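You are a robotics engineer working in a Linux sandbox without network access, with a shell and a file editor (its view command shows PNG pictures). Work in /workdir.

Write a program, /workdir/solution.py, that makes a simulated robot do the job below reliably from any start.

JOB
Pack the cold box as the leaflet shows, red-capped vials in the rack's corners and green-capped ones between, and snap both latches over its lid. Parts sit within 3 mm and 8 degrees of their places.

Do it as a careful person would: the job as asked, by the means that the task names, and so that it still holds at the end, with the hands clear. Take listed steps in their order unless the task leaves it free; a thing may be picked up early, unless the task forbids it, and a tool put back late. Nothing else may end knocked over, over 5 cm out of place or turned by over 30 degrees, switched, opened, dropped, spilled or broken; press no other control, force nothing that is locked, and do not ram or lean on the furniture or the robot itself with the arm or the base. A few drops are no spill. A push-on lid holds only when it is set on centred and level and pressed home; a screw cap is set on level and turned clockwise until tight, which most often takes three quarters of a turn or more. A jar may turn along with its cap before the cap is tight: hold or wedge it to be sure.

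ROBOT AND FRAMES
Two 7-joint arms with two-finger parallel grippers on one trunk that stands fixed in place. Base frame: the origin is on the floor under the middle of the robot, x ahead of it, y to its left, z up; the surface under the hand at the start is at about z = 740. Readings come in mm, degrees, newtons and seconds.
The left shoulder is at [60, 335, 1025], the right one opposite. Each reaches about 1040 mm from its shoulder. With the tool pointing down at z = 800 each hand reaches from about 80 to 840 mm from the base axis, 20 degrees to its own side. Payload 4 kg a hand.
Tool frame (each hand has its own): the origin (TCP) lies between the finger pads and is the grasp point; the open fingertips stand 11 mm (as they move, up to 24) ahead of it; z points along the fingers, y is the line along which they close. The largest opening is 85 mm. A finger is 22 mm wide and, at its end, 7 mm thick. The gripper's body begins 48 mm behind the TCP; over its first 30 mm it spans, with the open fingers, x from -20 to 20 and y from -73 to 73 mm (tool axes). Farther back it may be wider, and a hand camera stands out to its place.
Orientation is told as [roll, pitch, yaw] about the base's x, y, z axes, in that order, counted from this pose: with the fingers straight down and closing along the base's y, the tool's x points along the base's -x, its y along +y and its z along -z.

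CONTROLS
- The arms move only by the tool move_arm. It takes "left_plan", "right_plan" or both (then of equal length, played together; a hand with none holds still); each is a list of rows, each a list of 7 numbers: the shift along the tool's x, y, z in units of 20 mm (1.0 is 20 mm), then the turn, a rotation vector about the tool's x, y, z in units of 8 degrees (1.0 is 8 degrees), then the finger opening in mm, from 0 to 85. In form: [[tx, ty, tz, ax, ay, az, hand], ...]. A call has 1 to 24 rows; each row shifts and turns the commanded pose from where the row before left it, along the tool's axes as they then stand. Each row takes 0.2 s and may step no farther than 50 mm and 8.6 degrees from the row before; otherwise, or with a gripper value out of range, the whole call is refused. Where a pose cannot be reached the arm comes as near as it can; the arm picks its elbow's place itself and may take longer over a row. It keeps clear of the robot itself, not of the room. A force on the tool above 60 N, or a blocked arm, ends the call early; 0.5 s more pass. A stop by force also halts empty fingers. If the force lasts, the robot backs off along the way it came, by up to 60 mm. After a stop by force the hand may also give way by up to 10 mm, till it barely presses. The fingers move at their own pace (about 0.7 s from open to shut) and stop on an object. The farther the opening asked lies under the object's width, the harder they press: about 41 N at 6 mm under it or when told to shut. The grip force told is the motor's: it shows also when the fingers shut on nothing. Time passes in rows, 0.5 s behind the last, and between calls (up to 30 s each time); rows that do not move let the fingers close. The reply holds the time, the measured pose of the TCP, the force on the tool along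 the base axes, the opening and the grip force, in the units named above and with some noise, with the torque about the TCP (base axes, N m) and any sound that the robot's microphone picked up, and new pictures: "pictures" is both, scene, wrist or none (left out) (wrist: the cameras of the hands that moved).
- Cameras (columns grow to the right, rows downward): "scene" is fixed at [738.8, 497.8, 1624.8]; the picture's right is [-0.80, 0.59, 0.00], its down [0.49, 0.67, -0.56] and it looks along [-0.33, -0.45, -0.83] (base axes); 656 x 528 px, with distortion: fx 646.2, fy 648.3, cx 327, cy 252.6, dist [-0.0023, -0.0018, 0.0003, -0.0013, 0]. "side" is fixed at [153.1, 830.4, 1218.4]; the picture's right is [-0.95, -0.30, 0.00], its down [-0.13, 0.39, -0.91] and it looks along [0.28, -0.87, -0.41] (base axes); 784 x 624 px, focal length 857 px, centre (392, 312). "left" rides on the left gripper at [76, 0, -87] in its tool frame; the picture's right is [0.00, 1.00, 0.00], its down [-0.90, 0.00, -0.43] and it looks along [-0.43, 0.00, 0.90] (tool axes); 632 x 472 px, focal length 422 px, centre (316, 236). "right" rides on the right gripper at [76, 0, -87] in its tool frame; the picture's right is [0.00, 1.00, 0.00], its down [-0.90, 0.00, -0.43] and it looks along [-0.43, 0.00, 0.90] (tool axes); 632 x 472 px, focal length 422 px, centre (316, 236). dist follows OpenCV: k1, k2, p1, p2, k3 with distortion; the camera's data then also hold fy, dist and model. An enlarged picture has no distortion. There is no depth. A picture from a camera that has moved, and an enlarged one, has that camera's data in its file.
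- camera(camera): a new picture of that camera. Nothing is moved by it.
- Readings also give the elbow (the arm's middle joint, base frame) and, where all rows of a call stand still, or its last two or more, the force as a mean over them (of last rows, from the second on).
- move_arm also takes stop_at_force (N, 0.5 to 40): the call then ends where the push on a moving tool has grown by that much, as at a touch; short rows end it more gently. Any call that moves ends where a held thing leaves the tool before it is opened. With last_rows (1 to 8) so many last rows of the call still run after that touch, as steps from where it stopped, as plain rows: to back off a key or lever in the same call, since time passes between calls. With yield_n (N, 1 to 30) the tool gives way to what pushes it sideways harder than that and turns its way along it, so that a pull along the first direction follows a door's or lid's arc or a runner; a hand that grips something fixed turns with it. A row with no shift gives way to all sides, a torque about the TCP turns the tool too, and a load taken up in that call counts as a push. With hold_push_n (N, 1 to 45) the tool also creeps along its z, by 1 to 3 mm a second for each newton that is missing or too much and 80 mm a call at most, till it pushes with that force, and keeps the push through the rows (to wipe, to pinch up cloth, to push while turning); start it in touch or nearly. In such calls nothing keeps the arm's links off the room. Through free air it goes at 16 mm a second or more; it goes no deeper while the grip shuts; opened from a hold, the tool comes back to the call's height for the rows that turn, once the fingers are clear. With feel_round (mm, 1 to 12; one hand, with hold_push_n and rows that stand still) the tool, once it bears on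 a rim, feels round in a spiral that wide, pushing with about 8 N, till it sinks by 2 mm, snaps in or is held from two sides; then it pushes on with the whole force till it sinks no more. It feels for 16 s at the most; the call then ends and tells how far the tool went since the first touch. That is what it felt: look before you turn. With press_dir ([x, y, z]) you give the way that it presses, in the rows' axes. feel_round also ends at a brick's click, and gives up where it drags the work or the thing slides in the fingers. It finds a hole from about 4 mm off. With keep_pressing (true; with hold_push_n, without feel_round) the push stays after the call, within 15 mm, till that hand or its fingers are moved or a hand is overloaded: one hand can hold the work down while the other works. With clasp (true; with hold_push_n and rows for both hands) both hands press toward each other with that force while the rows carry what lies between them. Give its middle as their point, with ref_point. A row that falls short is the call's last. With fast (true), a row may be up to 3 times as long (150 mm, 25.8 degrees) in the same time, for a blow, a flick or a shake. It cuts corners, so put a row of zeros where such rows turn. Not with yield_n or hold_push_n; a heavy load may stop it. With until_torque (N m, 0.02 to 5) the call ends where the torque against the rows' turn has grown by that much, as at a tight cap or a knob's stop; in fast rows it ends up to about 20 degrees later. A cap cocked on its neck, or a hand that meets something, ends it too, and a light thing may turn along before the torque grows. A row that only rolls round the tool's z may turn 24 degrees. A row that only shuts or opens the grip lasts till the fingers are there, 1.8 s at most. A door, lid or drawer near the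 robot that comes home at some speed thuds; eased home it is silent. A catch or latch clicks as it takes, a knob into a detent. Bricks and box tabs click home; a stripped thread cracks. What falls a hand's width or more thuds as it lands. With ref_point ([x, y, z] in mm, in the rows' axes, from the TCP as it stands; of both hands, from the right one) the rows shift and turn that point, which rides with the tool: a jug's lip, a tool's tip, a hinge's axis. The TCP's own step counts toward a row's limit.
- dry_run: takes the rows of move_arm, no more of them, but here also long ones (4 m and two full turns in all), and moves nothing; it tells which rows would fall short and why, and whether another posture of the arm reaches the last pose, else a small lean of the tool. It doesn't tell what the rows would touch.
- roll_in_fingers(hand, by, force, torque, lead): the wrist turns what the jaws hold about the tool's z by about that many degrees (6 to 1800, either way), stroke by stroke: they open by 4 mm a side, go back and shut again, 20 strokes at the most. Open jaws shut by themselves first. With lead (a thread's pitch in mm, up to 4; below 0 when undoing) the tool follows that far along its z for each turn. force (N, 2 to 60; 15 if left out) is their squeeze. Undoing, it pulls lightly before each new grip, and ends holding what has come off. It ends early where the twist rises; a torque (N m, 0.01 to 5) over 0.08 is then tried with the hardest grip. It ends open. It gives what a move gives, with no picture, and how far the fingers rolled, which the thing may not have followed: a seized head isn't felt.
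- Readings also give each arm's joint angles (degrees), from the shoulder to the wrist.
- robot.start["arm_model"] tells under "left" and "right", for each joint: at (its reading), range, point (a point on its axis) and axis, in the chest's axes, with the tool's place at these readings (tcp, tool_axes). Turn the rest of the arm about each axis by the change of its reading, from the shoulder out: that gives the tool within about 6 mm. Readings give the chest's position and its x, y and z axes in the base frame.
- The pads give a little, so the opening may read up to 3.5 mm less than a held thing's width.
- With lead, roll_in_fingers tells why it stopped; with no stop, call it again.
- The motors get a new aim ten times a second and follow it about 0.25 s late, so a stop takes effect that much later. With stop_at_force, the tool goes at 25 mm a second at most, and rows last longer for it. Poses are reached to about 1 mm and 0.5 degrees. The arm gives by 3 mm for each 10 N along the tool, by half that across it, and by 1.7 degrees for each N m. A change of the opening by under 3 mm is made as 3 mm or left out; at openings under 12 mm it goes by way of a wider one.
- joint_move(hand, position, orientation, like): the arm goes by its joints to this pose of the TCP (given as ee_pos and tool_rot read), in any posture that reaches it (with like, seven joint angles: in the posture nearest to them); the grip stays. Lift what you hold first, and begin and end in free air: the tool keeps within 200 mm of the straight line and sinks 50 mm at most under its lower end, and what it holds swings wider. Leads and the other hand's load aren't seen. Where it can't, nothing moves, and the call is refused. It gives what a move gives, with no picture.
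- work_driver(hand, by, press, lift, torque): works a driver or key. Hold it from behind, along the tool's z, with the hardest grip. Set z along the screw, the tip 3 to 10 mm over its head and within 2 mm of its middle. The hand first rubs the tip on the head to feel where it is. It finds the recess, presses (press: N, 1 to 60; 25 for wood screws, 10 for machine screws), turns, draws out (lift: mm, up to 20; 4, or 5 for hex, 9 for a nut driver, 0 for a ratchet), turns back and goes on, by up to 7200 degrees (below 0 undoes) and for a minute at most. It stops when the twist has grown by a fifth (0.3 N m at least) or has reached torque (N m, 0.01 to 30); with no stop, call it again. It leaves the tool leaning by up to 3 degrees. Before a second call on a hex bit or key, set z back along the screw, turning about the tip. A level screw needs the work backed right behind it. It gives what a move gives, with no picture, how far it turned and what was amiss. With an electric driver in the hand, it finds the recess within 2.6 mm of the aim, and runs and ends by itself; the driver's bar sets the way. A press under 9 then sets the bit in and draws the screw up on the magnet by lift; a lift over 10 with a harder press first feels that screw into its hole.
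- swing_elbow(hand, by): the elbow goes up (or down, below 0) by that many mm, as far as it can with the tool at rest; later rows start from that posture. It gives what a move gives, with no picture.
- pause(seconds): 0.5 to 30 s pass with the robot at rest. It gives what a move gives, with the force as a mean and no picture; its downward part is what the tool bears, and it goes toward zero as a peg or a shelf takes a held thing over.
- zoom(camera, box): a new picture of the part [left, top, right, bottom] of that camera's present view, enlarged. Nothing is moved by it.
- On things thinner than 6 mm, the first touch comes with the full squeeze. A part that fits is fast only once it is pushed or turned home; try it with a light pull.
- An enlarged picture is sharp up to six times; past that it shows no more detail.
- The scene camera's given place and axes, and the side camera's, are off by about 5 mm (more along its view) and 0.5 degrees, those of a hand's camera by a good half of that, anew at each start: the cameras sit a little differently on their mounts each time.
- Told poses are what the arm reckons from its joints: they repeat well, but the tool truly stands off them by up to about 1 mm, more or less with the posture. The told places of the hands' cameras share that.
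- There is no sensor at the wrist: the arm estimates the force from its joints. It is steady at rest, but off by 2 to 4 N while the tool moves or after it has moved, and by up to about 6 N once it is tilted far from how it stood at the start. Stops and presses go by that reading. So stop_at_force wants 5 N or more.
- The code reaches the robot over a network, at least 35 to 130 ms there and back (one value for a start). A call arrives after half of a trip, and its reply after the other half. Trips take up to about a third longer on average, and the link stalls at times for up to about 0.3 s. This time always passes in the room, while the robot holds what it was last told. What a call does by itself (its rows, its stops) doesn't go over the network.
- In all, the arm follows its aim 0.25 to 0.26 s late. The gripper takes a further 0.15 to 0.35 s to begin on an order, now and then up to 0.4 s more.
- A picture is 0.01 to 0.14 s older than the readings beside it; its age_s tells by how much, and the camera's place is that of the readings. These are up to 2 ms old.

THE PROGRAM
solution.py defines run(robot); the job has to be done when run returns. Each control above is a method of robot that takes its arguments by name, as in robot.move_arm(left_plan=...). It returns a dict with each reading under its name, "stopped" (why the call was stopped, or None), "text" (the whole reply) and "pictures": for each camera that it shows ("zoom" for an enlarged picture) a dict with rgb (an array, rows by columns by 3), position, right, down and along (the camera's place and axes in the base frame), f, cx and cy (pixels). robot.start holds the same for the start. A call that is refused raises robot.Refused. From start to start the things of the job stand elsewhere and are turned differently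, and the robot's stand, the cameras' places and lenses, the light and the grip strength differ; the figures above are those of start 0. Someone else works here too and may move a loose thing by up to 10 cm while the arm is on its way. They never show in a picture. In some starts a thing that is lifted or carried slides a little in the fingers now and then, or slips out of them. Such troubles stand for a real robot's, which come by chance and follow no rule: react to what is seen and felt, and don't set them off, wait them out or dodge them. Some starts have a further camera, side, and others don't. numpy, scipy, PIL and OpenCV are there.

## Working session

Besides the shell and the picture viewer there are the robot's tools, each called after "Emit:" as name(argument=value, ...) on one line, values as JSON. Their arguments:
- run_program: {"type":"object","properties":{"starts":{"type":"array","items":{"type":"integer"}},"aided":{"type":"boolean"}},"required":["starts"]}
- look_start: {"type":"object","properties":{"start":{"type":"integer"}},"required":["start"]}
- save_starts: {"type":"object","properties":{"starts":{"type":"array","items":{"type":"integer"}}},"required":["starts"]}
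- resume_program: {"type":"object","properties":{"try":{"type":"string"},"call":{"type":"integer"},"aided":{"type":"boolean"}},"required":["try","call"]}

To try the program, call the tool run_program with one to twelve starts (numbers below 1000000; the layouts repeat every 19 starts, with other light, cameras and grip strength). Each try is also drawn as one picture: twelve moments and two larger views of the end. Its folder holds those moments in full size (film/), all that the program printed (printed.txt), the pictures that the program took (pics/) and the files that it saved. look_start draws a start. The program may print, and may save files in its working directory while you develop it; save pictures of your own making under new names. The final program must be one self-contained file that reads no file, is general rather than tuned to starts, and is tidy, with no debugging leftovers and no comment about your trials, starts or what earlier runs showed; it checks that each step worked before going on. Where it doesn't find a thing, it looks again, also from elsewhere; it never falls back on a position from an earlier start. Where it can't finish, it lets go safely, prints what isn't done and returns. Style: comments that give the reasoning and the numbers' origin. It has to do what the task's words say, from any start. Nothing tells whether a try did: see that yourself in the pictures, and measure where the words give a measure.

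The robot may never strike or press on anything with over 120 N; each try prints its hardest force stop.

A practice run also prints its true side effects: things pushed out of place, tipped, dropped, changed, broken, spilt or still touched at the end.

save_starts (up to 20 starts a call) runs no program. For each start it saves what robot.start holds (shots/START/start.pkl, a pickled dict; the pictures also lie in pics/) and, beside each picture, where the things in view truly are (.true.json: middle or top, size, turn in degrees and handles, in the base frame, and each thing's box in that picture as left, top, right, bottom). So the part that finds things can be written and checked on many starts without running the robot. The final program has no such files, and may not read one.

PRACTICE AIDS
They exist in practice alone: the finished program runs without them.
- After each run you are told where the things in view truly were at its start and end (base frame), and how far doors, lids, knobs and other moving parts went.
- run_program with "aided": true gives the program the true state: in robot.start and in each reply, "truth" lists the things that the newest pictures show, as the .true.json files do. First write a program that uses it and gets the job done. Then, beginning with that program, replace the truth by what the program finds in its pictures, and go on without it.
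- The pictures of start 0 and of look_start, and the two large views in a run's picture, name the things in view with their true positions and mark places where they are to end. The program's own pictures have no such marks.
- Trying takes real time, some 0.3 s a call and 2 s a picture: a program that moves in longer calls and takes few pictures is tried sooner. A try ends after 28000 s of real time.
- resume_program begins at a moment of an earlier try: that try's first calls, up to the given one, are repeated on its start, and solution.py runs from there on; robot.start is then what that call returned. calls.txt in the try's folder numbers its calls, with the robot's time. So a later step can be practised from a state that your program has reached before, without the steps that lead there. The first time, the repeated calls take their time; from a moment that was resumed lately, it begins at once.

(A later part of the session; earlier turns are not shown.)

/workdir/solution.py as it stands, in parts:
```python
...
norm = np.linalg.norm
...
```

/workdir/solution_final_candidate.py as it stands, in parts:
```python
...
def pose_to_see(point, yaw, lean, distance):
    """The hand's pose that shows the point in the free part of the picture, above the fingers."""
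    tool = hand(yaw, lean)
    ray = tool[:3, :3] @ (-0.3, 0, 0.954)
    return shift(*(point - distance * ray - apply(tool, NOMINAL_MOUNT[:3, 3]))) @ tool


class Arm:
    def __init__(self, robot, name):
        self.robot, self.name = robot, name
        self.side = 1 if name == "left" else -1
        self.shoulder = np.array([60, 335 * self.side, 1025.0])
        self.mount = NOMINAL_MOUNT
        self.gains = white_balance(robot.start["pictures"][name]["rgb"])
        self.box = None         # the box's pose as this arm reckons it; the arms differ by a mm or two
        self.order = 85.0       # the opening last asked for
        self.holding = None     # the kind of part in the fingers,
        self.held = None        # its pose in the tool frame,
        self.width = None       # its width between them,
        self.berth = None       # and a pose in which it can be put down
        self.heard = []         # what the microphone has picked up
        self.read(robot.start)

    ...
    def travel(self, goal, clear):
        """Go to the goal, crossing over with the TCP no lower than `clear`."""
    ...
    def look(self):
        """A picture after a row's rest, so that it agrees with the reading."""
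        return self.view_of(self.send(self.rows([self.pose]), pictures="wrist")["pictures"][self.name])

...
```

Emit:
run_program(starts=[112,113,114,115,116,117,118,119,120,121,122,123], aided=false)

```text
start 112: the program ran to its end; ended at 727 s after 445 calls; force stops 0; side effects: none; picture: runs/027_start112/film.png
truly, at the start (base frame, mm): blue cold box middle [428.0, -109.0, 805.0], turned -88.0 degrees; coolant pack middle [280.0, 226.0, 782.0], turned 2.0 degrees; coolant pack middle [282.0, 173.0, 782.0], turned 2.0 degrees; coolant pack middle [284.0, 120.0, 782.0], turned 2.0 degrees; coolant pack middle [285.0, 67.0, 782.0], turned 2.0 degrees; white vial rack middle [270.0, -114.0, 780.0], turned -88.0 degrees; red-capped vial middle [320.0, -200.0, 767.0], turned 92.0 degrees; green-capped vial middle [298.0, -28.0, 767.0], turned -138.0 degrees; red-capped vial middle [306.0, -243.0, 767.0], turned -98.0 degrees; green-capped vial middle [309.0, 5.0, 767.0], turned 92.0 degrees; green-capped vial middle [254.0, -30.0, 767.0], turned -58.0 degrees; red-capped vial middle [259.0, -200.0, 767.0], turned -58.0 degrees; green-capped vial middle [252.0, 15.0, 767.0], turned -18.0 degrees; red-capped vial middle [261.0, -245.0, 767.0], turned -18.0 degrees; grey inner cover middle [422.0, 206.0, 754.0], turned 26.0 degrees; yellow temperature logger middle [308.0, -397.0, 756.0], turned 135.0 degrees
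truly, at the end (base frame, mm): blue cold box middle [428.0, -109.0, 805.0], turned -88.0 degrees; coolant pack middle [429.0, -164.0, 798.0], turned -178.0 degrees; coolant pack middle [375.0, -111.0, 798.0], turned -89.0 degrees; coolant pack middle [482.0, -107.0, 798.0], turned 92.0 degrees; coolant pack middle [427.0, -56.0, 798.0], turned -178.0 degrees; white vial rack middle [428.0, -109.0, 796.0], turned -89.0 degrees; red-capped vial middle [452.0, -84.0, 787.0], turned 170.0 degrees; green-capped vial middle [452.0, -109.0, 787.0], turned -167.0 degrees; red-capped vial middle [402.0, -85.0, 787.0], turned -82.0 degrees; green-capped vial middle [427.0, -84.0, 787.0], turned -85.0 degrees; green-capped vial middle [402.0, -110.0, 787.0], turned -149.0 degrees; red-capped vial middle [404.0, -135.0, 787.0], turned -103.0 degrees; green-capped vial middle [428.0, -134.0, 787.0], turned -17.0 degrees; red-capped vial middle [453.0, -134.0, 787.0], turned 30.0 degrees; grey inner cover middle [428.0, -109.0, 841.0], turned 2.0 degrees; yellow temperature logger middle [428.0, -108.0, 847.0], turned -165.0 degrees

start 113: the program ran to its end; ended at 750 s after 461 calls; force stops 0; side effects: none; picture: runs/027_start113/film.png
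truly, at the start (base frame, mm): blue cold box middle [531.0, -86.0, 805.0], turned -90.0 degrees; coolant pack middle [395.0, 255.0, 782.0], turned 0.0 degrees; coolant pack middle [395.0, 202.0, 782.0], turned 0.0 degrees; coolant pack middle [395.0, 149.0, 782.0], turned 0.0 degrees; coolant pack middle [395.0, 96.0, 782.0], turned 0.0 degrees; white vial rack middle [373.0, -85.0, 780.0], turned -90.0 degrees; red-capped vial middle [403.0, -170.0, 767.0], turned -140.0 degrees; green-capped vial middle [404.0, 0.0, 767.0], turned -140.0 degrees; red-capped vial middle [403.0, -215.0, 767.0], turned -100.0 degrees; green-capped vial middle [404.0, 45.0, 767.0], turned -100.0 degrees; green-capped vial middle [359.0, 0.0, 767.0], turned -60.0 degrees; red-capped vial middle [343.0, -158.0, 767.0], turned -109.0 degrees; green-capped vial middle [343.0, 55.0, 767.0], turned -102.0 degrees; red-capped vial middle [358.0, -215.0, 767.0], turned -20.0 degrees; grey inner cover middle [573.0, 115.0, 754.0], turned -28.0 degrees; yellow temperature logger middle [346.0, -342.0, 756.0], turned 15.0 degrees
truly, at the end (base frame, mm): blue cold box middle [531.0, -86.0, 805.0], turned -90.0 degrees; coolant pack middle [531.0, -139.0, 798.0], turned 0.0 degrees; coolant pack middle [478.0, -86.0, 798.0], turned -90.0 degrees; coolant pack middle [585.0, -86.0, 798.0], turned 89.0 degrees; coolant pack middle [531.0, -33.0, 798.0], turned 180.0 degrees; white vial rack middle [531.0, -86.0, 796.0], turned -90.0 degrees; red-capped vial middle [556.0, -61.0, 787.0], turned -169.0 degrees; green-capped vial middle [556.0, -87.0, 787.0], turned -99.0 degrees; red-capped vial middle [506.0, -61.0, 787.0], turned -87.0 degrees; green-capped vial middle [531.0, -61.0, 787.0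], turned 80.0 degrees; green-capped vial middle [505.0, -86.0, 787.0], turned -152.0 degrees; red-capped vial middle [506.0, -111.0, 787.0], turned -155.0 degrees; green-capped vial middle [531.0, -111.0, 787.0], turned -101.0 degrees; red-capped vial middle [555.0, -111.0, 787.0], turned -164.0 degrees; grey inner cover middle [531.0, -86.0, 841.0], turned 0.0 degrees; yellow temperature logger middle [532.0, -86.0, 847.0], turned 14.0 degrees

start 114: the program ran to its end; ended at 699 s after 440 calls; force stops 0; side effects: none; picture: runs/027_start114/film.png
truly, at the start (base frame, mm): blue cold box middle [525.0, 16.0, 805.0], turned -89.0 degrees; coolant pack middle [385.0, 355.0, 782.0], turned 1.0 degrees; coolant pack middle [385.0, 302.0, 782.0], turned 1.0 degrees; coolant pack middle [386.0, 249.0, 782.0], turned 1.0 degrees; coolant pack middle [386.0, 196.0, 782.0], turned 1.0 degrees; white vial rack middle [367.0, 15.0, 780.0], turned -89.0 degrees; red-capped vial middle [402.0, -59.0, 767.0], turned -27.0 degrees; green-capped vial middle [397.0, 100.0, 767.0], turned -139.0 degrees; red-capped vial middle [417.0, -123.0, 767.0], turned -167.0 degrees; green-capped vial middle [397.0, 145.0, 767.0], turned -99.0 degrees; green-capped vial middle [352.0, 100.0, 767.0], turned -59.0 degrees; red-capped vial middle [354.0, -70.0, 767.0], turned -59.0 degrees; green-capped vial middle [364.0, 158.0, 767.0], turned 104.0 degrees; red-capped vial middle [370.0, -117.0, 767.0], turned 44.0 degrees; grey inner cover middle [511.0, 210.0, 754.0], turned 94.0 degrees; yellow temperature logger middle [350.0, -269.0, 756.0], turned 99.0 degrees
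truly, at the end (base frame, mm): blue cold box middle [525.0, 16.0, 805.0], turned -89.0 degrees; coolant pack middle [526.0, -37.0, 798.0], turned 1.0 degrees; coolant pack middle [472.0, 16.0, 798.0], turned -90.0 degrees; coolant pack middle [579.0, 17.0, 798.0], turned 91.0 degrees; coolant pack middle [525.0, 70.0, 798.0], turned -179.0 degrees; white vial rack middle [526.0, 17.0, 796.0], turned -89.0 degrees; red-capped vial middle [551.0, 43.0, 787.0], turned -40.0 degrees; green-capped vial middle [551.0, 18.0, 787.0], turned -97.0 degrees; red-capped vial middle [500.0, 43.0, 787.0], turned -123.0 degrees; green-capped vial middle [526.0, 43.0, 787.0], turned 23.0 degrees; green-capped vial middle [501.0, 17.0, 787.0], turned -149.0 degrees; red-capped vial middle [501.0, -7.0, 787.0], turned -106.0 degrees; green-capped vial middle [526.0, -7.0, 787.0], turned 102.0 degrees; red-capped vial middle [551.0, -8.0, 787.0], turned -90.0 degrees; grey inner cover middle [525.0, 16.0, 841.0], turned 90.0 degrees; white cold box lid middle [525.0, 16.0, 880.0], turned -179.0 degrees

start 115: the program ran to its end; ended at 712 s after 430 calls; force stops 0; side effects: none; picture: runs/027_start115/film.png
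truly, at the start (base frame, mm): blue cold box middle [432.0, -42.0, 805.0], turned -87.0 degrees; coolant pack middle [278.0, 291.0, 782.0], turned 3.0 degrees; coolant pack middle [280.0, 238.0, 782.0], turned 3.0 degrees; coolant pack middle [283.0, 185.0, 782.0], turned 3.0 degrees; coolant pack middle [286.0, 132.0, 782.0], turned 3.0 degrees; white vial rack middle [275.0, -50.0, 780.0], turned -87.0 degrees; red-capped vial middle [310.0, -133.0, 767.0], turned -137.0 degrees; green-capped vial middle [301.0, 37.0, 767.0], turned -137.0 degrees; red-capped vial middle [328.0, -190.0, 767.0], turned -5.0 degrees; green-capped vial middle [317.0, 77.0, 767.0], turned 140.0 degrees; green-capped vial middle [256.0, 34.0, 767.0], turned -57.0 degrees; red-capped vial middle [265.0, -136.0, 767.0], turned -57.0 degrees; green-capped vial middle [261.0, 74.0, 767.0], turned -171.0 degrees; red-capped vial middle [268.0, -180.0, 767.0], turned -17.0 degrees; grey inner cover middle [492.0, 268.0, 754.0], turned -173.0 degrees; yellow temperature logger middle [306.0, -348.0, 756.0], turned 14.0 degrees
truly, at the end (base frame, mm): blue cold box middle [432.0, -42.0, 805.0], turned -87.0 degrees; coolant pack middle [434.0, -96.0, 798.0], turned -177.0 degrees; coolant pack middle [378.0, -44.0, 798.0], turned 93.0 degrees; coolant pack middle [486.0, -38.0, 798.0], turned 93.0 degrees; coolant pack middle [431.0, 12.0, 798.0], turned -177.0 degrees; white vial rack middle [432.0, -41.0, 796.0], turned -87.0 degrees; red-capped vial middle [455.0, -15.0, 787.0], turned -88.0 degrees; green-capped vial middle [456.0, -40.0, 787.0], turned -167.0 degrees; red-capped vial middle [405.0, -17.0, 787.0], turned 40.0 degrees; green-capped vial middle [431.0, -16.0, 787.0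], turned -40.0 degrees; green-capped vial middle [406.0, -42.0, 787.0], turned -146.0 degrees; red-capped vial middle [408.0, -68.0, 787.0], turned -100.0 degrees; green-capped vial middle [432.0, -65.0, 787.0], turned -168.0 degrees; red-capped vial middle [458.0, -65.0, 787.0], turned 32.0 degrees; grey inner cover middle [433.0, -42.0, 841.0], turned -177.0 degrees; yellow temperature logger middle [433.0, -42.0, 847.0], turned -31.0 degrees

start 116: the program ran to its end; ended at 730 s after 441 calls; force stops 0; side effects: none; picture: runs/027_start116/film.png
truly, at the start (base frame, mm): blue cold box middle [475.0, -70.0, 805.0], turned -90.0 degrees; coolant pack middle [338.0, 269.0, 782.0], turned 0.0 degrees; coolant pack middle [338.0, 216.0, 782.0], turned 0.0 degrees; coolant pack middle [338.0, 163.0, 782.0], turned 0.0 degrees; coolant pack middle [338.0, 110.0, 782.0], turned 0.0 degrees; white vial rack middle [317.0, -71.0, 780.0], turned -90.0 degrees; red-capped vial middle [348.0, -155.0, 767.0], turned -140.0 degrees; green-capped vial middle [348.0, 15.0, 767.0], turned -140.0 degrees; red-capped vial middle [349.0, -200.0, 767.0], turned -100.0 degrees; green-capped vial middle [348.0, 60.0, 767.0], turned -100.0 degrees; green-capped vial middle [303.0, 14.0, 767.0], turned -60.0 degrees; red-capped vial middle [303.0, -156.0, 767.0], turned -60.0 degrees; green-capped vial middle [303.0, 59.0, 767.0], turned -20.0 degrees; red-capped vial middle [298.0, -220.0, 767.0], turned 65.0 degrees; grey inner cover middle [491.0, 231.0, 754.0], turned 65.0 degrees; yellow temperature logger middle [309.0, -385.0, 756.0], turned -44.0 degrees
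truly, at the end (base frame, mm): blue cold box middle [475.0, -70.0, 805.0], turned -90.0 degrees; coolant pack middle [476.0, -124.0, 798.0], turned 0.0 degrees; coolant pack middle [422.0, -71.0, 798.0], turned -90.0 degrees; coolant pack middle [529.0, -70.0, 798.0], turned 90.0 degrees; coolant pack middle [476.0, -17.0, 798.0], turned -180.0 degrees; white vial rack middle [476.0, -69.0, 796.0], turned -90.0 degrees; red-capped vial middle [501.0, -44.0, 787.0], turned -79.0 degrees; green-capped vial middle [502.0, -69.0, 787.0], turned -98.0 degrees; red-capped vial middle [451.0, -45.0, 787.0], turned -56.0 degrees; green-capped vial middle [476.0, -44.0, 787.0], turned 35.0 degrees; green-capped vial middle [452.0, -69.0, 787.0], turned 29.0 degrees; red-capped vial middle [451.0, -94.0, 787.0], turned -107.0 degrees; green-capped vial middle [476.0, -94.0, 787.0], turned -21.0 degrees; red-capped vial middle [502.0, -94.0, 787.0], turned 108.0 degrees; grey inner cover middle [476.0, -70.0, 841.0], turned 90.0 degrees; yellow temperature logger middle [475.0, -69.0, 847.0], turned -89.0 degrees

start 117: the program ran to its end; ended at 755 s after 451 calls; force stops 0; side effects: none; picture: runs/027_start117/film.png
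truly, at the start (base frame, mm): blue cold box middle [538.0, 8.0, 805.0], turned -90.0 degrees; coolant pack middle [398.0, 348.0, 782.0], turned 0.0 degrees; coolant pack middle [399.0, 295.0, 782.0], turned 0.0 degrees; coolant pack middle [399.0, 242.0, 782.0], turned 0.0 degrees; coolant pack middle [399.0, 189.0, 782.0], turned 0.0 degrees; white vial rack middle [380.0, 7.0, 780.0], turned -90.0 degrees; red-capped vial middle [411.0, -77.0, 767.0], turned -140.0 degrees; green-capped vial middle [410.0, 93.0, 767.0], turned -140.0 degrees; red-capped vial middle [411.0, -122.0, 767.0], turned -100.0 degrees; green-capped vial middle [410.0, 138.0, 767.0], turned -100.0 degrees; green-capped vial middle [365.0, 92.0, 767.0], turned -60.0 degrees; red-capped vial middle [366.0, -78.0, 767.0], turned -60.0 degrees; green-capped vial middle [365.0, 137.0, 767.0], turned -20.0 degrees; red-capped vial middle [366.0, -123.0, 767.0], turned -20.0 degrees; grey inner cover middle [565.0, 286.0, 754.0], turned -155.0 degrees; yellow temperature logger middle [358.0, -249.0, 756.0], turned 144.0 degrees
truly, at the end (base frame, mm): blue cold box middle [538.0, 8.0, 805.0], turned -90.0 degrees; coolant pack middle [538.0, -45.0, 798.0], turned 0.0 degrees; coolant pack middle [485.0, 8.0, 798.0], turned -90.0 degrees; coolant pack middle [591.0, 9.0, 798.0], turned 90.0 degrees; coolant pack middle [537.0, 62.0, 798.0], turned -180.0 degrees; white vial rack middle [538.0, 9.0, 796.0], turned -89.0 degrees; red-capped vial middle [563.0, 35.0, 787.0], turned -78.0 degrees; green-capped vial middle [564.0, 10.0, 787.0], turned -96.0 degrees; red-capped vial middle [512.0, 34.0, 787.0], turned -84.0 degrees; green-capped vial middle [538.0, 34.0, 787.0], turned 111.0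 degrees; green-capped vial middle [513.0, 9.0, 787.0], turned -150.0 degrees; red-capped vial middle [514.0, -17.0, 787.0], turned -106.0 degrees; green-capped vial middle [539.0, -16.0, 787.0], turned -19.0 degrees; red-capped vial middle [564.0, -16.0, 787.0], turned -153.0 degrees; grey inner cover middle [538.0, 8.0, 841.0], turned -179.0 degrees; yellow temperature logger middle [538.0, 9.0, 847.0], turned 144.0 degrees

start 118: the program ran to its end; ended at 698 s after 443 calls; force stops 0; side effects: none; picture: runs/027_start118/film.png
truly, at the start (base frame, mm): blue cold box middle [483.0, 64.0, 805.0], turned -93.0 degrees; coolant pack middle [367.0, 412.0, 782.0], turned -3.0 degrees; coolant pack middle [364.0, 359.0, 782.0], turned -3.0 degrees; coolant pack middle [361.0, 306.0, 782.0], turned -3.0 degrees; coolant pack middle [358.0, 253.0, 782.0], turned -3.0 degrees; white vial rack middle [326.0, 74.0, 780.0], turned -93.0 degrees; red-capped vial middle [352.0, -13.0, 767.0], turned -143.0 degrees; green-capped vial middle [362.0, 157.0, 767.0], turned -143.0 degrees; red-capped vial middle [336.0, -57.0, 767.0], turned 98.0 degrees; green-capped vial middle [365.0, 202.0, 767.0], turned -103.0 degrees; green-capped vial middle [317.0, 159.0, 767.0], turned -63.0 degrees; red-capped vial middle [291.0, 10.0, 767.0], turned 129.0 degrees; green-capped vial middle [320.0, 204.0, 767.0], turned -23.0 degrees; red-capped vial middle [304.0, -55.0, 767.0], turned -23.0 degrees; grey inner cover middle [537.0, 380.0, 754.0], turned -79.0 degrees; yellow temperature logger middle [300.0, -199.0, 756.0], turned -89.0 degrees
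truly, at the end (base frame, mm): blue cold box middle [483.0, 64.0, 805.0], turned -93.0 degrees; coolant pack middle [480.0, 10.0, 798.0], turned -4.0 degrees; coolant pack middle [430.0, 68.0, 798.0], turned -93.0 degrees; coolant pack middle [538.0, 60.0, 798.0], turned 87.0 degrees; coolant pack middle [487.0, 117.0, 798.0], turned 177.0 degrees; white vial rack middle [484.0, 63.0, 796.0], turned -94.0 degrees; red-capped vial middle [511.0, 87.0, 787.0], turned -172.0 degrees; green-capped vial middle [509.0, 61.0, 787.0], turned -102.0 degrees; red-capped vial middle [460.0, 90.0, 787.0], turned 51.0 degrees; green-capped vial middle [486.0, 89.0, 787.0], turned 27.0 degrees; green-capped vial middle [459.0, 65.0, 787.0], turned -157.0 degrees; red-capped vial middle [457.0, 40.0, 787.0], turned 82.0 degrees; green-capped vial middle [482.0, 39.0, 787.0], turned -29.0 degrees; red-capped vial middle [507.0, 36.0, 787.0], turned -163.0 degrees; grey inner cover middle [484.0, 65.0, 841.0], turned -93.0 degrees; white cold box lid middle [483.0, 64.0, 880.0], turned -94.0 degrees

start 119: the program ran to its end; ended at 763 s after 465 calls; force stops 0; side effects: none; picture: runs/027_start119/film.png
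truly, at the start (base frame, mm): blue cold box middle [528.0, 30.0, 805.0], turned -89.0 degrees; coolant pack middle [387.0, 368.0, 782.0], turned 1.0 degrees; coolant pack middle [388.0, 315.0, 782.0], turned 1.0 degrees; coolant pack middle [388.0, 262.0, 782.0], turned 1.0 degrees; coolant pack middle [389.0, 209.0, 782.0], turned 1.0 degrees; white vial rack middle [380.0, 18.0, 780.0], turned 5.0 degrees; red-capped vial middle [402.0, -57.0, 767.0], turned -139.0 degrees; green-capped vial middle [400.0, 113.0, 767.0], turned -139.0 degrees; red-capped vial middle [402.0, -102.0, 767.0], turned -99.0 degrees; green-capped vial middle [400.0, 158.0, 767.0], turned -99.0 degrees; green-capped vial middle [366.0, 119.0, 767.0], turned 86.0 degrees; red-capped vial middle [357.0, -57.0, 767.0], turned -59.0 degrees; green-capped vial middle [355.0, 158.0, 767.0], turned -19.0 degrees; red-capped vial middle [357.0, -102.0, 767.0], turned -19.0 degrees; grey inner cover middle [570.0, 363.0, 754.0], turned 107.0 degrees; yellow temperature logger middle [361.0, -251.0, 756.0], turned -62.0 degrees
truly, at the end (base frame, mm): blue cold box middle [528.0, 30.0, 805.0], turned -89.0 degrees; coolant pack middle [529.0, -24.0, 798.0], turned 1.0 degrees; coolant pack middle [474.0, 30.0, 798.0], turned -89.0 degrees; coolant pack middle [581.0, 30.0, 798.0], turned 91.0 degrees; coolant pack middle [527.0, 83.0, 798.0], turned -179.0 degrees; white vial rack middle [527.0, 30.0, 796.0], turned 90.0 degrees; red-capped vial middle [553.0, 56.0, 787.0], turned -78.0 degrees; green-capped vial middle [552.0, 30.0, 787.0], turned -137.0 degrees; red-capped vial middle [502.0, 55.0, 787.0], turned -87.0 degrees; green-capped vial middle [527.0, 56.0, 787.0], turned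 113.0 degrees; green-capped vial middle [502.0, 30.0, 787.0], turned -5.0 degrees; red-capped vial middle [503.0, 6.0, 787.0], turned -105.0 degrees; green-capped vial middle [527.0, 6.0, 787.0], turned -26.0 degrees; red-capped vial middle [553.0, 5.0, 787.0], turned -154.0 degrees; grey inner cover middle [529.0, 30.0, 841.0], turned 91.0 degrees; yellow temperature logger middle [529.0, 31.0, 847.0], turned -107.0 degrees
Setback: the coolant pack left the fingers

start 120: the program ran to its end; ended at 748 s after 465 calls; force stops 0; side effects: none; picture: runs/027_start120/film.png
truly, at the start (base frame, mm): blue cold box middle [582.0, 30.0, 805.0], turned -90.0 degrees; coolant pack middle [445.0, 370.0, 782.0], turned 0.0 degrees; coolant pack middle [445.0, 317.0, 782.0], turned 0.0 degrees; coolant pack middle [445.0, 264.0, 782.0], turned 0.0 degrees; coolant pack middle [445.0, 211.0, 782.0], turned 0.0 degrees; white vial rack middle [424.0, 30.0, 780.0], turned -90.0 degrees; red-capped vial middle [455.0, -55.0, 767.0], turned -140.0 degrees; green-capped vial middle [455.0, 115.0, 767.0], turned -140.0 degrees; red-capped vial middle [455.0, -100.0, 767.0], turned -100.0 degrees; green-capped vial middle [455.0, 160.0, 767.0], turned -100.0 degrees; green-capped vial middle [410.0, 115.0, 767.0], turned -60.0 degrees; red-capped vial middle [410.0, -55.0, 767.0], turned -60.0 degrees; green-capped vial middle [416.0, 178.0, 767.0], turned -163.0 degrees; red-capped vial middle [397.0, -97.0, 767.0], turned 114.0 degrees; grey inner cover middle [628.0, 262.0, 754.0], turned 164.0 degrees; yellow temperature logger middle [419.0, -158.0, 756.0], turned 30.0 degrees
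truly, at the end (base frame, mm): blue cold box middle [582.0, 30.0, 805.0], turned -90.0 degrees; coolant pack middle [581.0, -23.0, 798.0], turned 0.0 degrees; coolant pack middle [528.0, 30.0, 798.0], turned -90.0 degrees; coolant pack middle [636.0, 30.0, 798.0], turned 90.0 degrees; coolant pack middle [582.0, 83.0, 798.0], turned 180.0 degrees; white vial rack middle [582.0, 30.0, 796.0], turned -90.0 degrees; red-capped vial middle [607.0, 55.0, 787.0], turned -77.0 degrees; green-capped vial middle [607.0, 30.0, 787.0], turned -98.0 degrees; red-capped vial middle [557.0, 55.0, 787.0], turned -55.0 degrees; green-capped vial middle [582.0, 56.0, 787.0], turned 47.0 degrees; green-capped vial middle [557.0, 30.0, 787.0], turned -152.0 degrees; red-capped vial middle [557.0, 5.0, 787.0], turned -106.0 degrees; green-capped vial middle [582.0, 5.0, 787.0], turned -165.0 degrees; red-capped vial middle [607.0, 5.0, 787.0], turned -20.0 degrees; grey inner cover middle [582.0, 30.0, 841.0], turned -180.0 degrees; yellow temperature logger middle [582.0, 31.0, 847.0], turned -14.0 degrees

start 121: the program ran to its end; ended at 1036 s after 582 calls; force stops 0; side effects: none; picture: runs/027_start121/film.png
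truly, at the start (base frame, mm): blue cold box middle [482.0, -120.0, 805.0], turned -90.0 degrees; coolant pack middle [345.0, 220.0, 782.0], turned 0.0 degrees; coolant pack middle [345.0, 167.0, 782.0], turned 0.0 degrees; coolant pack middle [345.0, 114.0, 782.0], turned 0.0 degrees; coolant pack middle [345.0, 61.0, 782.0], turned 0.0 degrees; white vial rack middle [324.0, -120.0, 780.0], turned -90.0 degrees; red-capped vial middle [364.0, -215.0, 767.0], turned -33.0 degrees; green-capped vial middle [374.0, -34.0, 767.0], turned -53.0 degrees; red-capped vial middle [355.0, -250.0, 767.0], turned -100.0 degrees; green-capped vial middle [355.0, 10.0, 767.0], turned -100.0 degrees; green-capped vial middle [310.0, -35.0, 767.0], turned -60.0 degrees; red-capped vial middle [319.0, -199.0, 767.0], turned -6.0 degrees; green-capped vial middle [310.0, 10.0, 767.0], turned -20.0 degrees; red-capped vial middle [310.0, -250.0, 767.0], turned -20.0 degrees; grey inner cover middle [481.0, 73.0, 754.0], turned -70.0 degrees; yellow temperature logger middle [299.0, -411.0, 756.0], turned -110.0 degrees
truly, at the end (base frame, mm): blue cold box middle [482.0, -120.0, 805.0], turned -90.0 degrees; coolant pack middle [482.0, -173.0, 798.0], turned 0.0 degrees; coolant pack middle [429.0, -120.0, 798.0], turned -90.0 degrees; coolant pack middle [536.0, -120.0, 798.0], turned 90.0 degrees; coolant pack middle [482.0, -66.0, 798.0], turned -180.0 degrees; white vial rack middle [481.0, -120.0, 796.0], turned -90.0 degrees; red-capped vial middle [506.0, -95.0, 787.0], turned -62.0 degrees; green-capped vial middle [506.0, -120.0, 787.0], turned -38.0 degrees; red-capped vial middle [456.0, -145.0, 787.0], turned 65.0 degrees; green-capped vial middle [481.0, -95.0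, 787.0], turned 22.0 degrees; green-capped vial middle [456.0, -120.0, 787.0], turned -151.0 degrees; red-capped vial middle [456.0, -95.0, 787.0], turned 38.0 degrees; green-capped vial middle [481.0, -145.0, 787.0], turned -21.0 degrees; red-capped vial middle [507.0, -145.0, 787.0], turned -156.0 degrees; grey inner cover middle [483.0, -120.0, 841.0], turned -90.0 degrees; yellow temperature logger middle [483.0, -119.0, 847.0], turned -65.0 degrees
Setback: the red-capped vial left the fingers
Setback: the lid left the fingers

start 122: the program ran to its end; ended at 711 s after 439 calls; force stops 0; side effects: none; picture: runs/027_start122/film.png
truly, at the start (base frame, mm): blue cold box middle [482.0, -20.0, 805.0], turned -90.0 degrees; coolant pack middle [345.0, 320.0, 782.0], turned 0.0 degrees; coolant pack middle [345.0, 267.0, 782.0], turned 0.0 degrees; coolant pack middle [345.0, 214.0, 782.0], turned 0.0 degrees; coolant pack middle [345.0, 161.0, 782.0], turned 0.0 degrees; white vial rack middle [324.0, -20.0, 780.0], turned -90.0 degrees; red-capped vial middle [355.0, -105.0, 767.0], turned -140.0 degrees; green-capped vial middle [355.0, 65.0, 767.0], turned -140.0 degrees; red-capped vial middle [355.0, -150.0, 767.0], turned -100.0 degrees; green-capped vial middle [355.0, 110.0, 767.0], turned -100.0 degrees; green-capped vial middle [304.0, 77.0, 767.0], turned -127.0 degrees; red-capped vial middle [310.0, -105.0, 767.0], turned -60.0 degrees; green-capped vial middle [310.0, 110.0, 767.0], turned -20.0 degrees; red-capped vial middle [310.0, -150.0, 767.0], turned -20.0 degrees; grey inner cover middle [507.0, 264.0, 754.0], turned 139.0 degrees; yellow temperature logger middle [287.0, -231.0, 756.0], turned -71.0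 degrees
truly, at the end (base frame, mm): blue cold box middle [482.0, -20.0, 805.0], turned -90.0 degrees; coolant pack middle [482.0, -74.0, 798.0], turned 0.0 degrees; coolant pack middle [429.0, -21.0, 798.0], turned -90.0 degrees; coolant pack middle [536.0, -19.0, 798.0], turned 90.0 degrees; coolant pack middle [483.0, 34.0, 798.0], turned 180.0 degrees; white vial rack middle [482.0, -19.0, 796.0], turned -90.0 degrees; red-capped vial middle [508.0, 6.0, 787.0], turned -80.0 degrees; green-capped vial middle [508.0, -20.0, 787.0], turned -80.0 degrees; red-capped vial middle [458.0, 6.0, 787.0], turned -87.0 degrees; green-capped vial middle [483.0, 6.0, 787.0], turned 34.0 degrees; green-capped vial middle [458.0, -20.0, 787.0], turned 143.0 degrees; red-capped vial middle [458.0, -45.0, 787.0], turned -107.0 degrees; green-capped vial middle [482.0, -44.0, 787.0], turned -21.0 degrees; red-capped vial middle [507.0, -44.0, 787.0], turned -154.0 degrees; grey inner cover middle [482.0, -19.0, 841.0], turned -180.0 degrees; yellow temperature logger middle [482.0, -19.0, 847.0], turned -71.0 degrees

start 123: the program ran to its end; ended at 795 s after 474 calls; force stops 0; side effects: none; picture: runs/027_start123/film.png
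truly, at the start (base frame, mm): blue cold box middle [480.0, -73.0, 805.0], turned -89.0 degrees; coolant pack middle [339.0, 266.0, 782.0], turned 1.0 degrees; coolant pack middle [340.0, 213.0, 782.0], turned 1.0 degrees; coolant pack middle [340.0, 160.0, 782.0], turned 1.0 degrees; coolant pack middle [341.0, 107.0, 782.0], turned 1.0 degrees; white vial rack middle [322.0, -75.0, 780.0], turned -89.0 degrees; red-capped vial middle [354.0, -159.0, 767.0], turned -139.0 degrees; green-capped vial middle [352.0, 11.0, 767.0], turned -139.0 degrees; red-capped vial middle [355.0, -204.0, 767.0], turned -99.0 degrees; green-capped vial middle [352.0, 56.0, 767.0], turned -99.0 degrees; green-capped vial middle [295.0, -4.0, 767.0], turned -88.0 degrees; red-capped vial middle [294.0, -163.0, 767.0], turned -160.0 degrees; green-capped vial middle [297.0, 68.0, 767.0], turned 113.0 degrees; red-capped vial middle [310.0, -205.0, 767.0], turned -19.0 degrees; grey inner cover middle [517.0, 137.0, 754.0], turned -18.0 degrees; yellow temperature logger middle [346.0, -355.0, 756.0], turned -105.0 degrees
truly, at the end (base frame, mm): blue cold box middle [480.0, -73.0, 805.0], turned -89.0 degrees; coolant pack middle [481.0, -127.0, 798.0], turned 0.0 degrees; coolant pack middle [426.0, -73.0, 798.0], turned -89.0 degrees; coolant pack middle [534.0, -72.0, 798.0], turned 91.0 degrees; coolant pack middle [479.0, -19.0, 798.0], turned -180.0 degrees; white vial rack middle [480.0, -73.0, 796.0], turned -90.0 degrees; red-capped vial middle [505.0, -48.0, 787.0], turned -168.0 degrees; green-capped vial middle [505.0, -73.0, 787.0], turned -80.0 degrees; red-capped vial middle [454.0, -49.0, 787.0], turned -84.0 degrees; green-capped vial middle [479.0, -48.0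, 787.0], turned 81.0 degrees; green-capped vial middle [455.0, -73.0, 787.0], turned -177.0 degrees; red-capped vial middle [455.0, -98.0, 787.0], turned 155.0 degrees; green-capped vial middle [480.0, -98.0, 787.0], turned 116.0 degrees; red-capped vial middle [505.0, -98.0, 787.0], turned -155.0 degrees; grey inner cover middle [481.0, -73.0, 841.0], turned 1.0 degrees; yellow temperature logger middle [480.0, -72.0, 847.0], turned -59.0 degrees
Setback: the lid left the fingers
```

```bash
cd /workdir; cat > /tmp/measure.py <<'E'
import numpy as np
# box x y yaw | packs x y yaw *4 | rack x y yaw | red,green alternating as listed | cover x y yaw | logger (or lid) x y
D={
112:"428 -109 -88|429 -164 -178,375 -111 -89,482 -107 92,427 -56 -178|428 -109 -89|452 -84,402 -85,404 -135,453 -134|452 -109,427 -84,402 -110,428 -134|428 -109 2|428 -108",
113:"531 -86 -90|531 -139 0,478 -86 -90,585 -86 89,531 -33 180|531 -86 -90|556 -61,506 -61,506 -111,555 -111|556 -87,531 -61,505 -86,531 -111|531 -86 0|532 -86",
114:"525 16 -89|526 -37 1,472 16 -90,579 17 91,525 70 -179|526 17 -89|551 43,500 43,501 -7,551 -8|551 18,526 43,501 17,526 -7|525 16 90|525 16",
115:"432 -42 -87|434 -96 -177,378 -44 93,486 -38 93,431 12 -177|432 -41 -87|455 -15,405 -17,408 -68,458 -65|456 -40,431 -16,406 -42,432 -65|433 -42 -177|433 -42",
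116:"475 -70 -90|476 -124 0,422 -71 -90,529 -70 90,476 -17 -180|476 -69 -90|501 -44,451 -45,451 -94,502 -94|502 -69,476 -44,452 -69,476 -94|476 -70 90|475 -69",
117:"538 8 -90|538 -45 0,485 8 -90,591 9 90,537 62 -180|538 9 -89|563 35,512 34,514 -17,564 -16|564 10,538 34,513 9,539 -16|538 8 -179|538 9",
118:"483 64 -93|480 10 -4,430 68 -93,538 60 87,487 117 177|484 63 -94|511 87,460 90,457 40,507 36|509 61,486 89,459 65,482 39|484 65 -93|483 64",
119:"528 30 -89|529 -24 1,474 30 -89,581 30 91,527 83 -179|527 30 90|553 56,502 55,503 6,553 5|552 30,527 56,502 30,527 6|529 30 91|529 31",
120:"582 30 -90|581 -23 0,528 30 -90,636 30 90,582 83 180|582 30 -90|607 55,557 55,557 5,607 5|607 30,582 56,557 30,582 5|582 30 -180|582 31",
121:"482 -120 -90|482 -173 0,429 -120 -90,536 -120 90,482 -66 -180|481 -120 -90|506 -95,456 -145,456 -95,507 -145|506 -120,481 -95,456 -120,481 -145|483 -120 -90|483 -119",
122:"482 -20 -90|482 -74 0,429 -21 -90,536 -19 90,483 34 180|482 -19 -90|508 6,458 6,458 -45,507 -44|508 -20,483 6,458 -20,482 -44|482 -19 -180|482 -19",
123:"480 -73 -89|481 -127 0,426 -73 -89,534 -72 91,479 -19 -180|480 -73 -90|505 -48,454 -49,455 -98,505 -98|505 -73,479 -48,455 -73,480 -98|481 -73 1|480 -72"}
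P=[[(53.5,0),(-53.5,0),(0,53.5),(0,-53.5)],[(0,0)],[(25,25),(25,-25),(-25,25),(-25,-25)],[(25,0),(-25,0),(0,25),(0,-25)],[(0,0)],[(0,0)]]
for s,t in D.items():
    g=[np.array([list(map(float,p.split())) for p in x.split(',')]) for x in t.split('|')]
    b=g[0][0]; a=np.radians(b[2]); R=np.array([[np.cos(a),-np.sin(a)],[np.sin(a),np.cos(a)]])
    off=[];ang=[];ok=True
    for things,pl in zip(g[1:],P):
        d=np.linalg.norm(((things[:,:2]-b[:2])@R)[:,None]-np.array(pl),axis=-1)
        ok&=len(set(d.argmin(1)))==len(pl); off.append(d.min(1).max())
        if things.shape[1]>2: ang.append(abs((things[:,2]-b[2]+45)%90-45).max())
    print(s,ok,'max off',round(max(off),1),'max turn',max(ang))
E
python3 /tmp/measure.py; python3 /tmp/ends.py 027 $(seq 112 123); cat runs/027_*/printed.txt; md5sum solution.py runs/027_start112/solution.py
```

```text
112 True max off 1.8 max turn 1.0
113 True max off 1.0 max turn 1.0
114 True max off 2.5 max turn 1.0
115 True max off 2.4 max turn 0.0
116 True max off 2.2 max turn 0.0
117 True max off 2.2 max turn 1.0
118 True max off 2.0 max turn 1.0
119 True max off 1.7 max turn 1.0
120 True max off 1.1 max turn 0.0
121 True max off 1.4 max turn 0.0
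122 True max off 1.4 max turn 0.0
123 True max off 1.1 max turn 1.0
Setback: the coolant pack left the fingers
Setback: the red-capped vial left the fingers
Setback: the lid left the fingers
Setback: the lid left the fingers
8e0125c6cf7c466b5255d2ff37ba426a  solution.py
8e0125c6cf7c466b5255d2ff37ba426a  runs/027_start112/solution.py
```

View /tmp/ends.png

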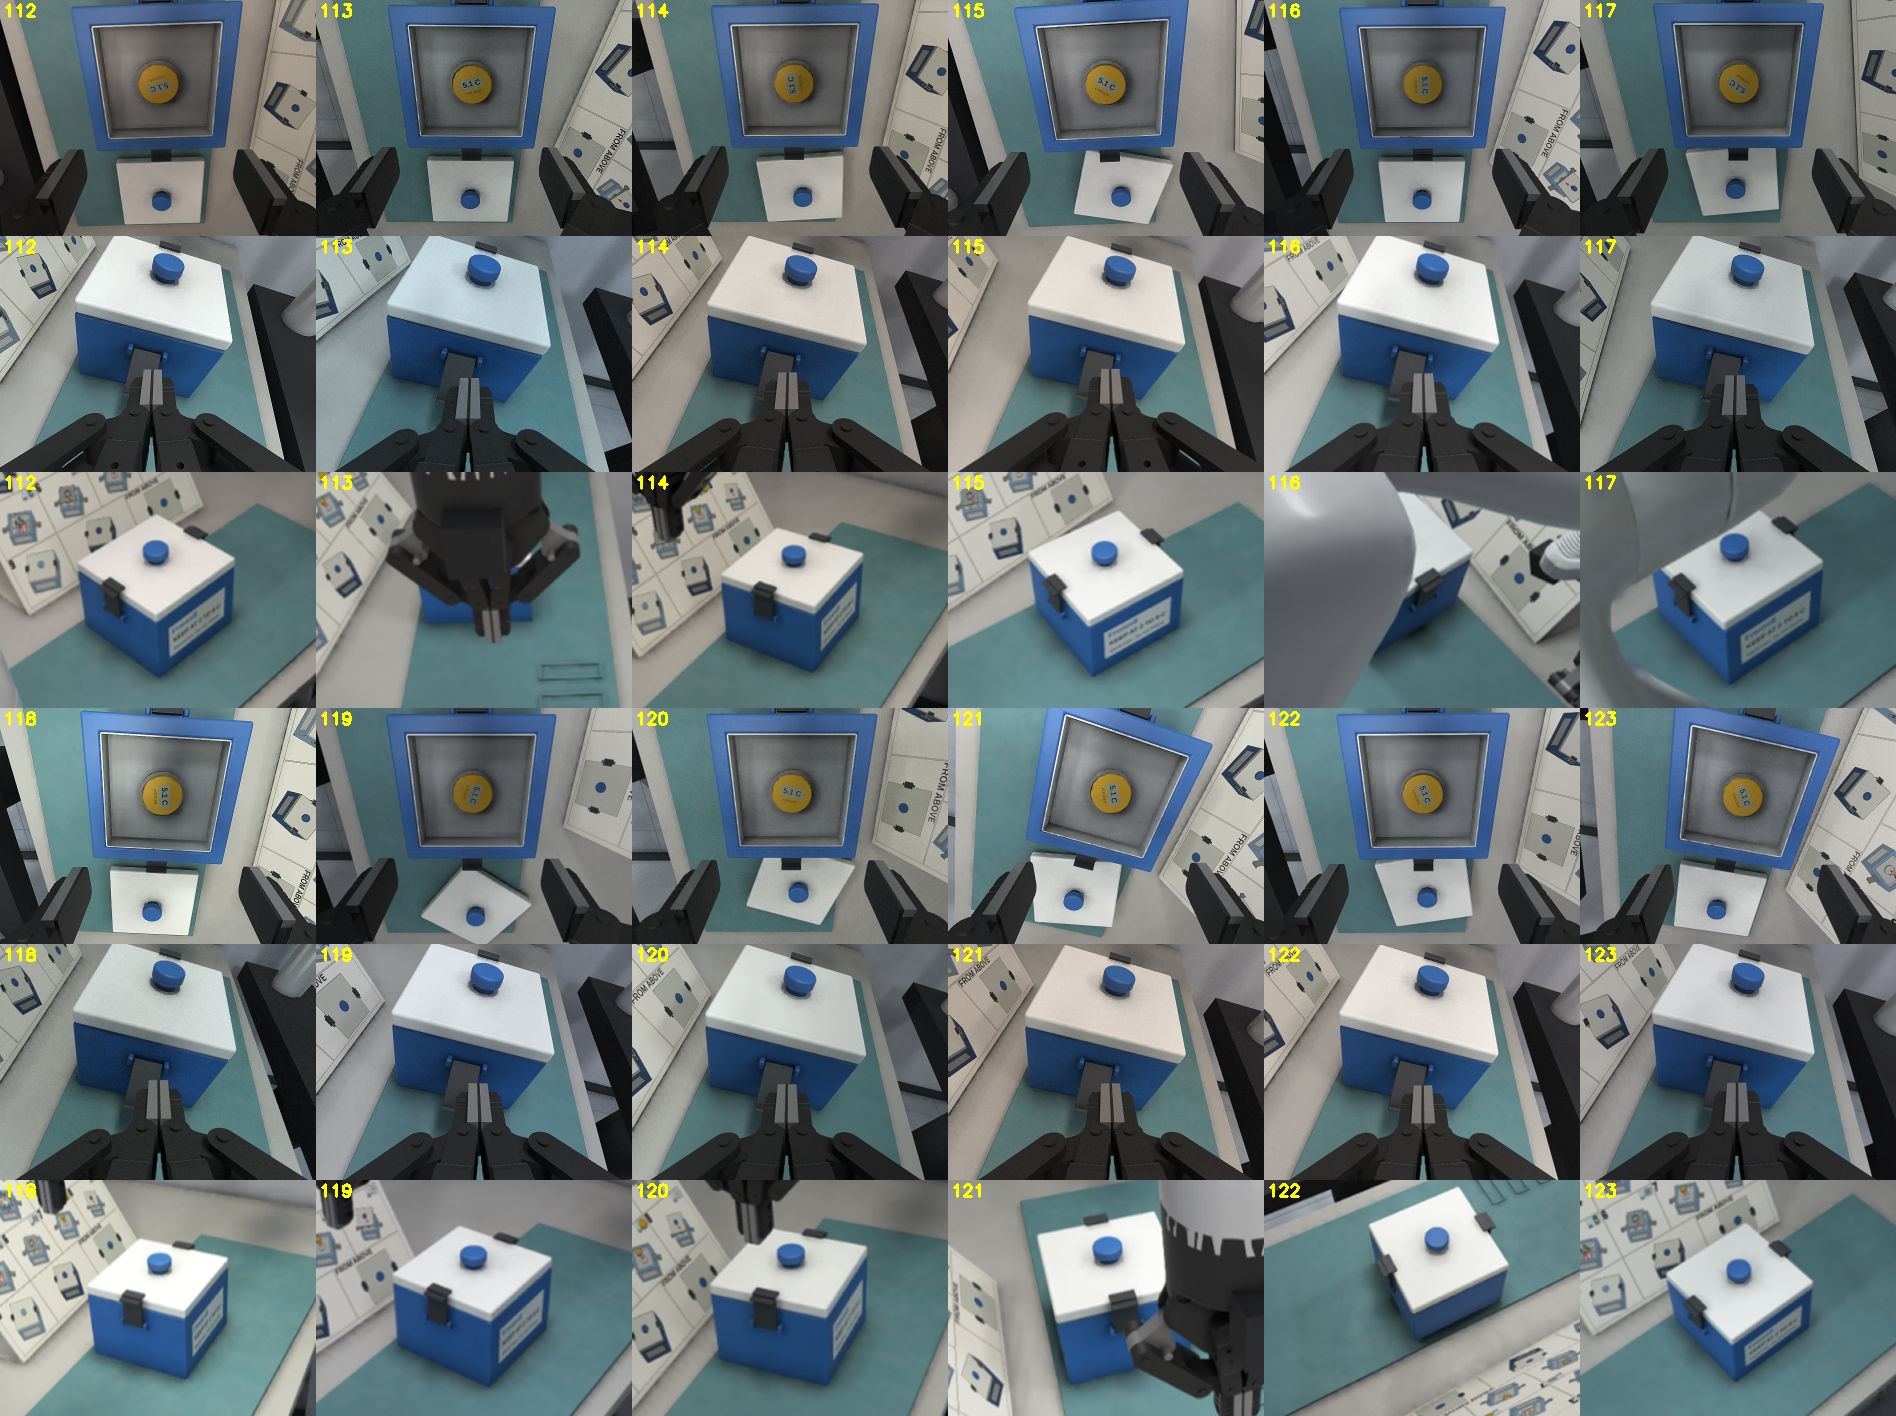

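View /workdir/runs/027_start121/film.png

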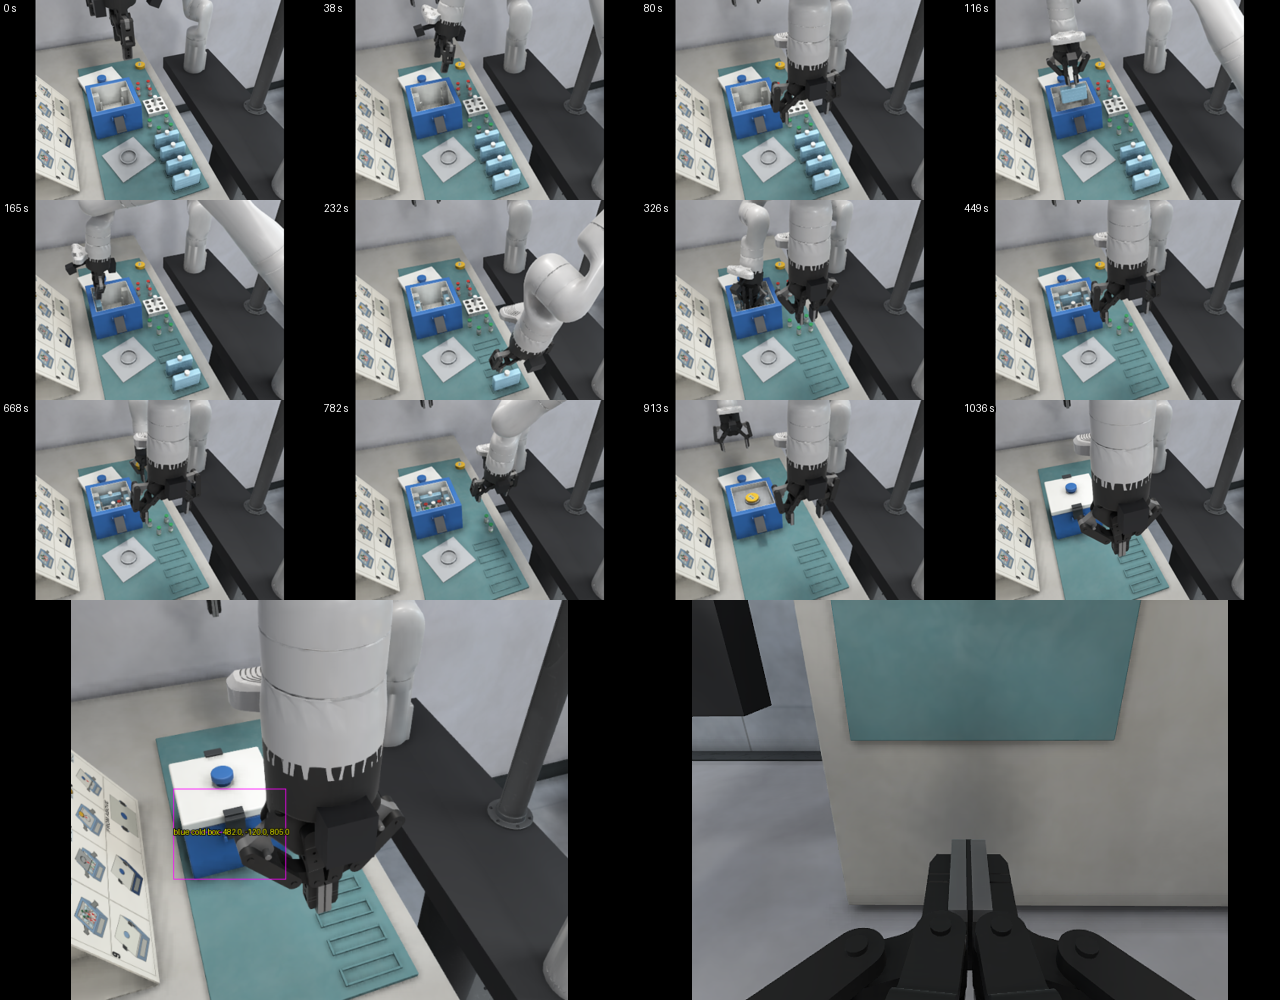

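```bash
cd /workdir; tail -1 runs/027_start113/calls.txt; tail -1 runs/027_start116/calls.txt; cp solution.py solution_final_candidate.py; cat >> solution.py <<'E'


def run(robot):
    arm = Arm(robot, "left")
    arm.order = 85.0
    arm.travel(pose_to_see(np.array([505.0, -78, 870]), 90, 15, 330), 1050)
    cv2.imwrite("check.png", arm.look().picture["rgb"][..., ::-1])
E
sed -i 's/self.gains = white_balance(robot.start\["pictures"\]\[name\]\["rgb"\])/self.gains = np.ones(3)/' solution.py; diff solution.py solution_final_candidate.py
```

```text
461 749.7 s joint_move
441 730.0 s joint_move
870c870
<         self.gains = np.ones(3)
---
>         self.gains = white_balance(robot.start["pictures"][name]["rgb"])
1725,1731d1724
< 
< 
< def run(robot):
<     arm = Arm(robot, "left")
<     arm.order = 85.0
<     arm.travel(pose_to_see(np.array([505.0, -78, 870]), 90, 15, 330), 1050)
<     cv2.imwrite("check.png", arm.look().picture["rgb"][..., ::-1])
```

Emit:
resume_program(try="027_start113", call=461)

```text
start 113: the program ran to its end; ended at 753 s after 2 calls; force stops 0; side effects: none; picture: runs/028_start113/film.png
truly, at the start (base frame, mm): blue cold box middle [531.0, -86.0, 805.0], turned -90.0 degrees; coolant pack middle [395.0, 255.0, 782.0], turned 0.0 degrees; coolant pack middle [395.0, 202.0, 782.0], turned 0.0 degrees; coolant pack middle [395.0, 149.0, 782.0], turned 0.0 degrees; coolant pack middle [395.0, 96.0, 782.0], turned 0.0 degrees; white vial rack middle [373.0, -85.0, 780.0], turned -90.0 degrees; red-capped vial middle [403.0, -170.0, 767.0], turned -140.0 degrees; green-capped vial middle [404.0, 0.0, 767.0], turned -140.0 degrees; red-capped vial middle [403.0, -215.0, 767.0], turned -100.0 degrees; green-capped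 vial middle [404.0, 45.0, 767.0], turned -100.0 degrees; green-capped vial middle [359.0, 0.0, 767.0], turned -60.0 degrees; red-capped vial middle [343.0, -158.0, 767.0], turned -109.0 degrees; green-capped vial middle [343.0, 55.0, 767.0], turned -102.0 degrees; red-capped vial middle [358.0, -215.0, 767.0], turned -20.0 degrees; grey inner cover middle [573.0, 115.0, 754.0], turned -28.0 degrees; yellow temperature logger middle [346.0, -342.0, 756.0], turned 15.0 degrees
truly, at the end (base frame, mm): blue cold box middle [531.0, -86.0, 805.0], turned -90.0 degrees; coolant pack middle [531.0, -139.0, 798.0], turned 0.0 degrees; coolant pack middle [478.0, -86.0, 798.0], turned -90.0 degrees; coolant pack middle [585.0, -86.0, 798.0], turned 89.0 degrees; coolant pack middle [531.0, -33.0, 798.0], turned 180.0 degrees; white vial rack middle [531.0, -86.0, 796.0], turned -90.0 degrees; red-capped vial middle [556.0, -61.0, 787.0], turned -169.0 degrees; green-capped vial middle [556.0, -87.0, 787.0], turned -99.0 degrees; red-capped vial middle [506.0, -61.0, 787.0], turned -87.0 degrees; green-capped vial middle [505.0, -86.0, 787.0], turned -152.0 degrees; red-capped vial middle [506.0, -111.0, 787.0], turned -155.0 degrees; green-capped vial middle [531.0, -111.0, 787.0], turned -101.0 degrees; red-capped vial middle [555.0, -111.0, 787.0], turned -164.0 degrees; grey inner cover middle [531.0, -86.0, 841.0], turned 0.0 degrees; yellow temperature logger middle [532.0, -86.0, 847.0], turned 14.0 degrees; white cold box lid middle [530.0, -87.0, 880.0], turned -90.0 degrees
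```

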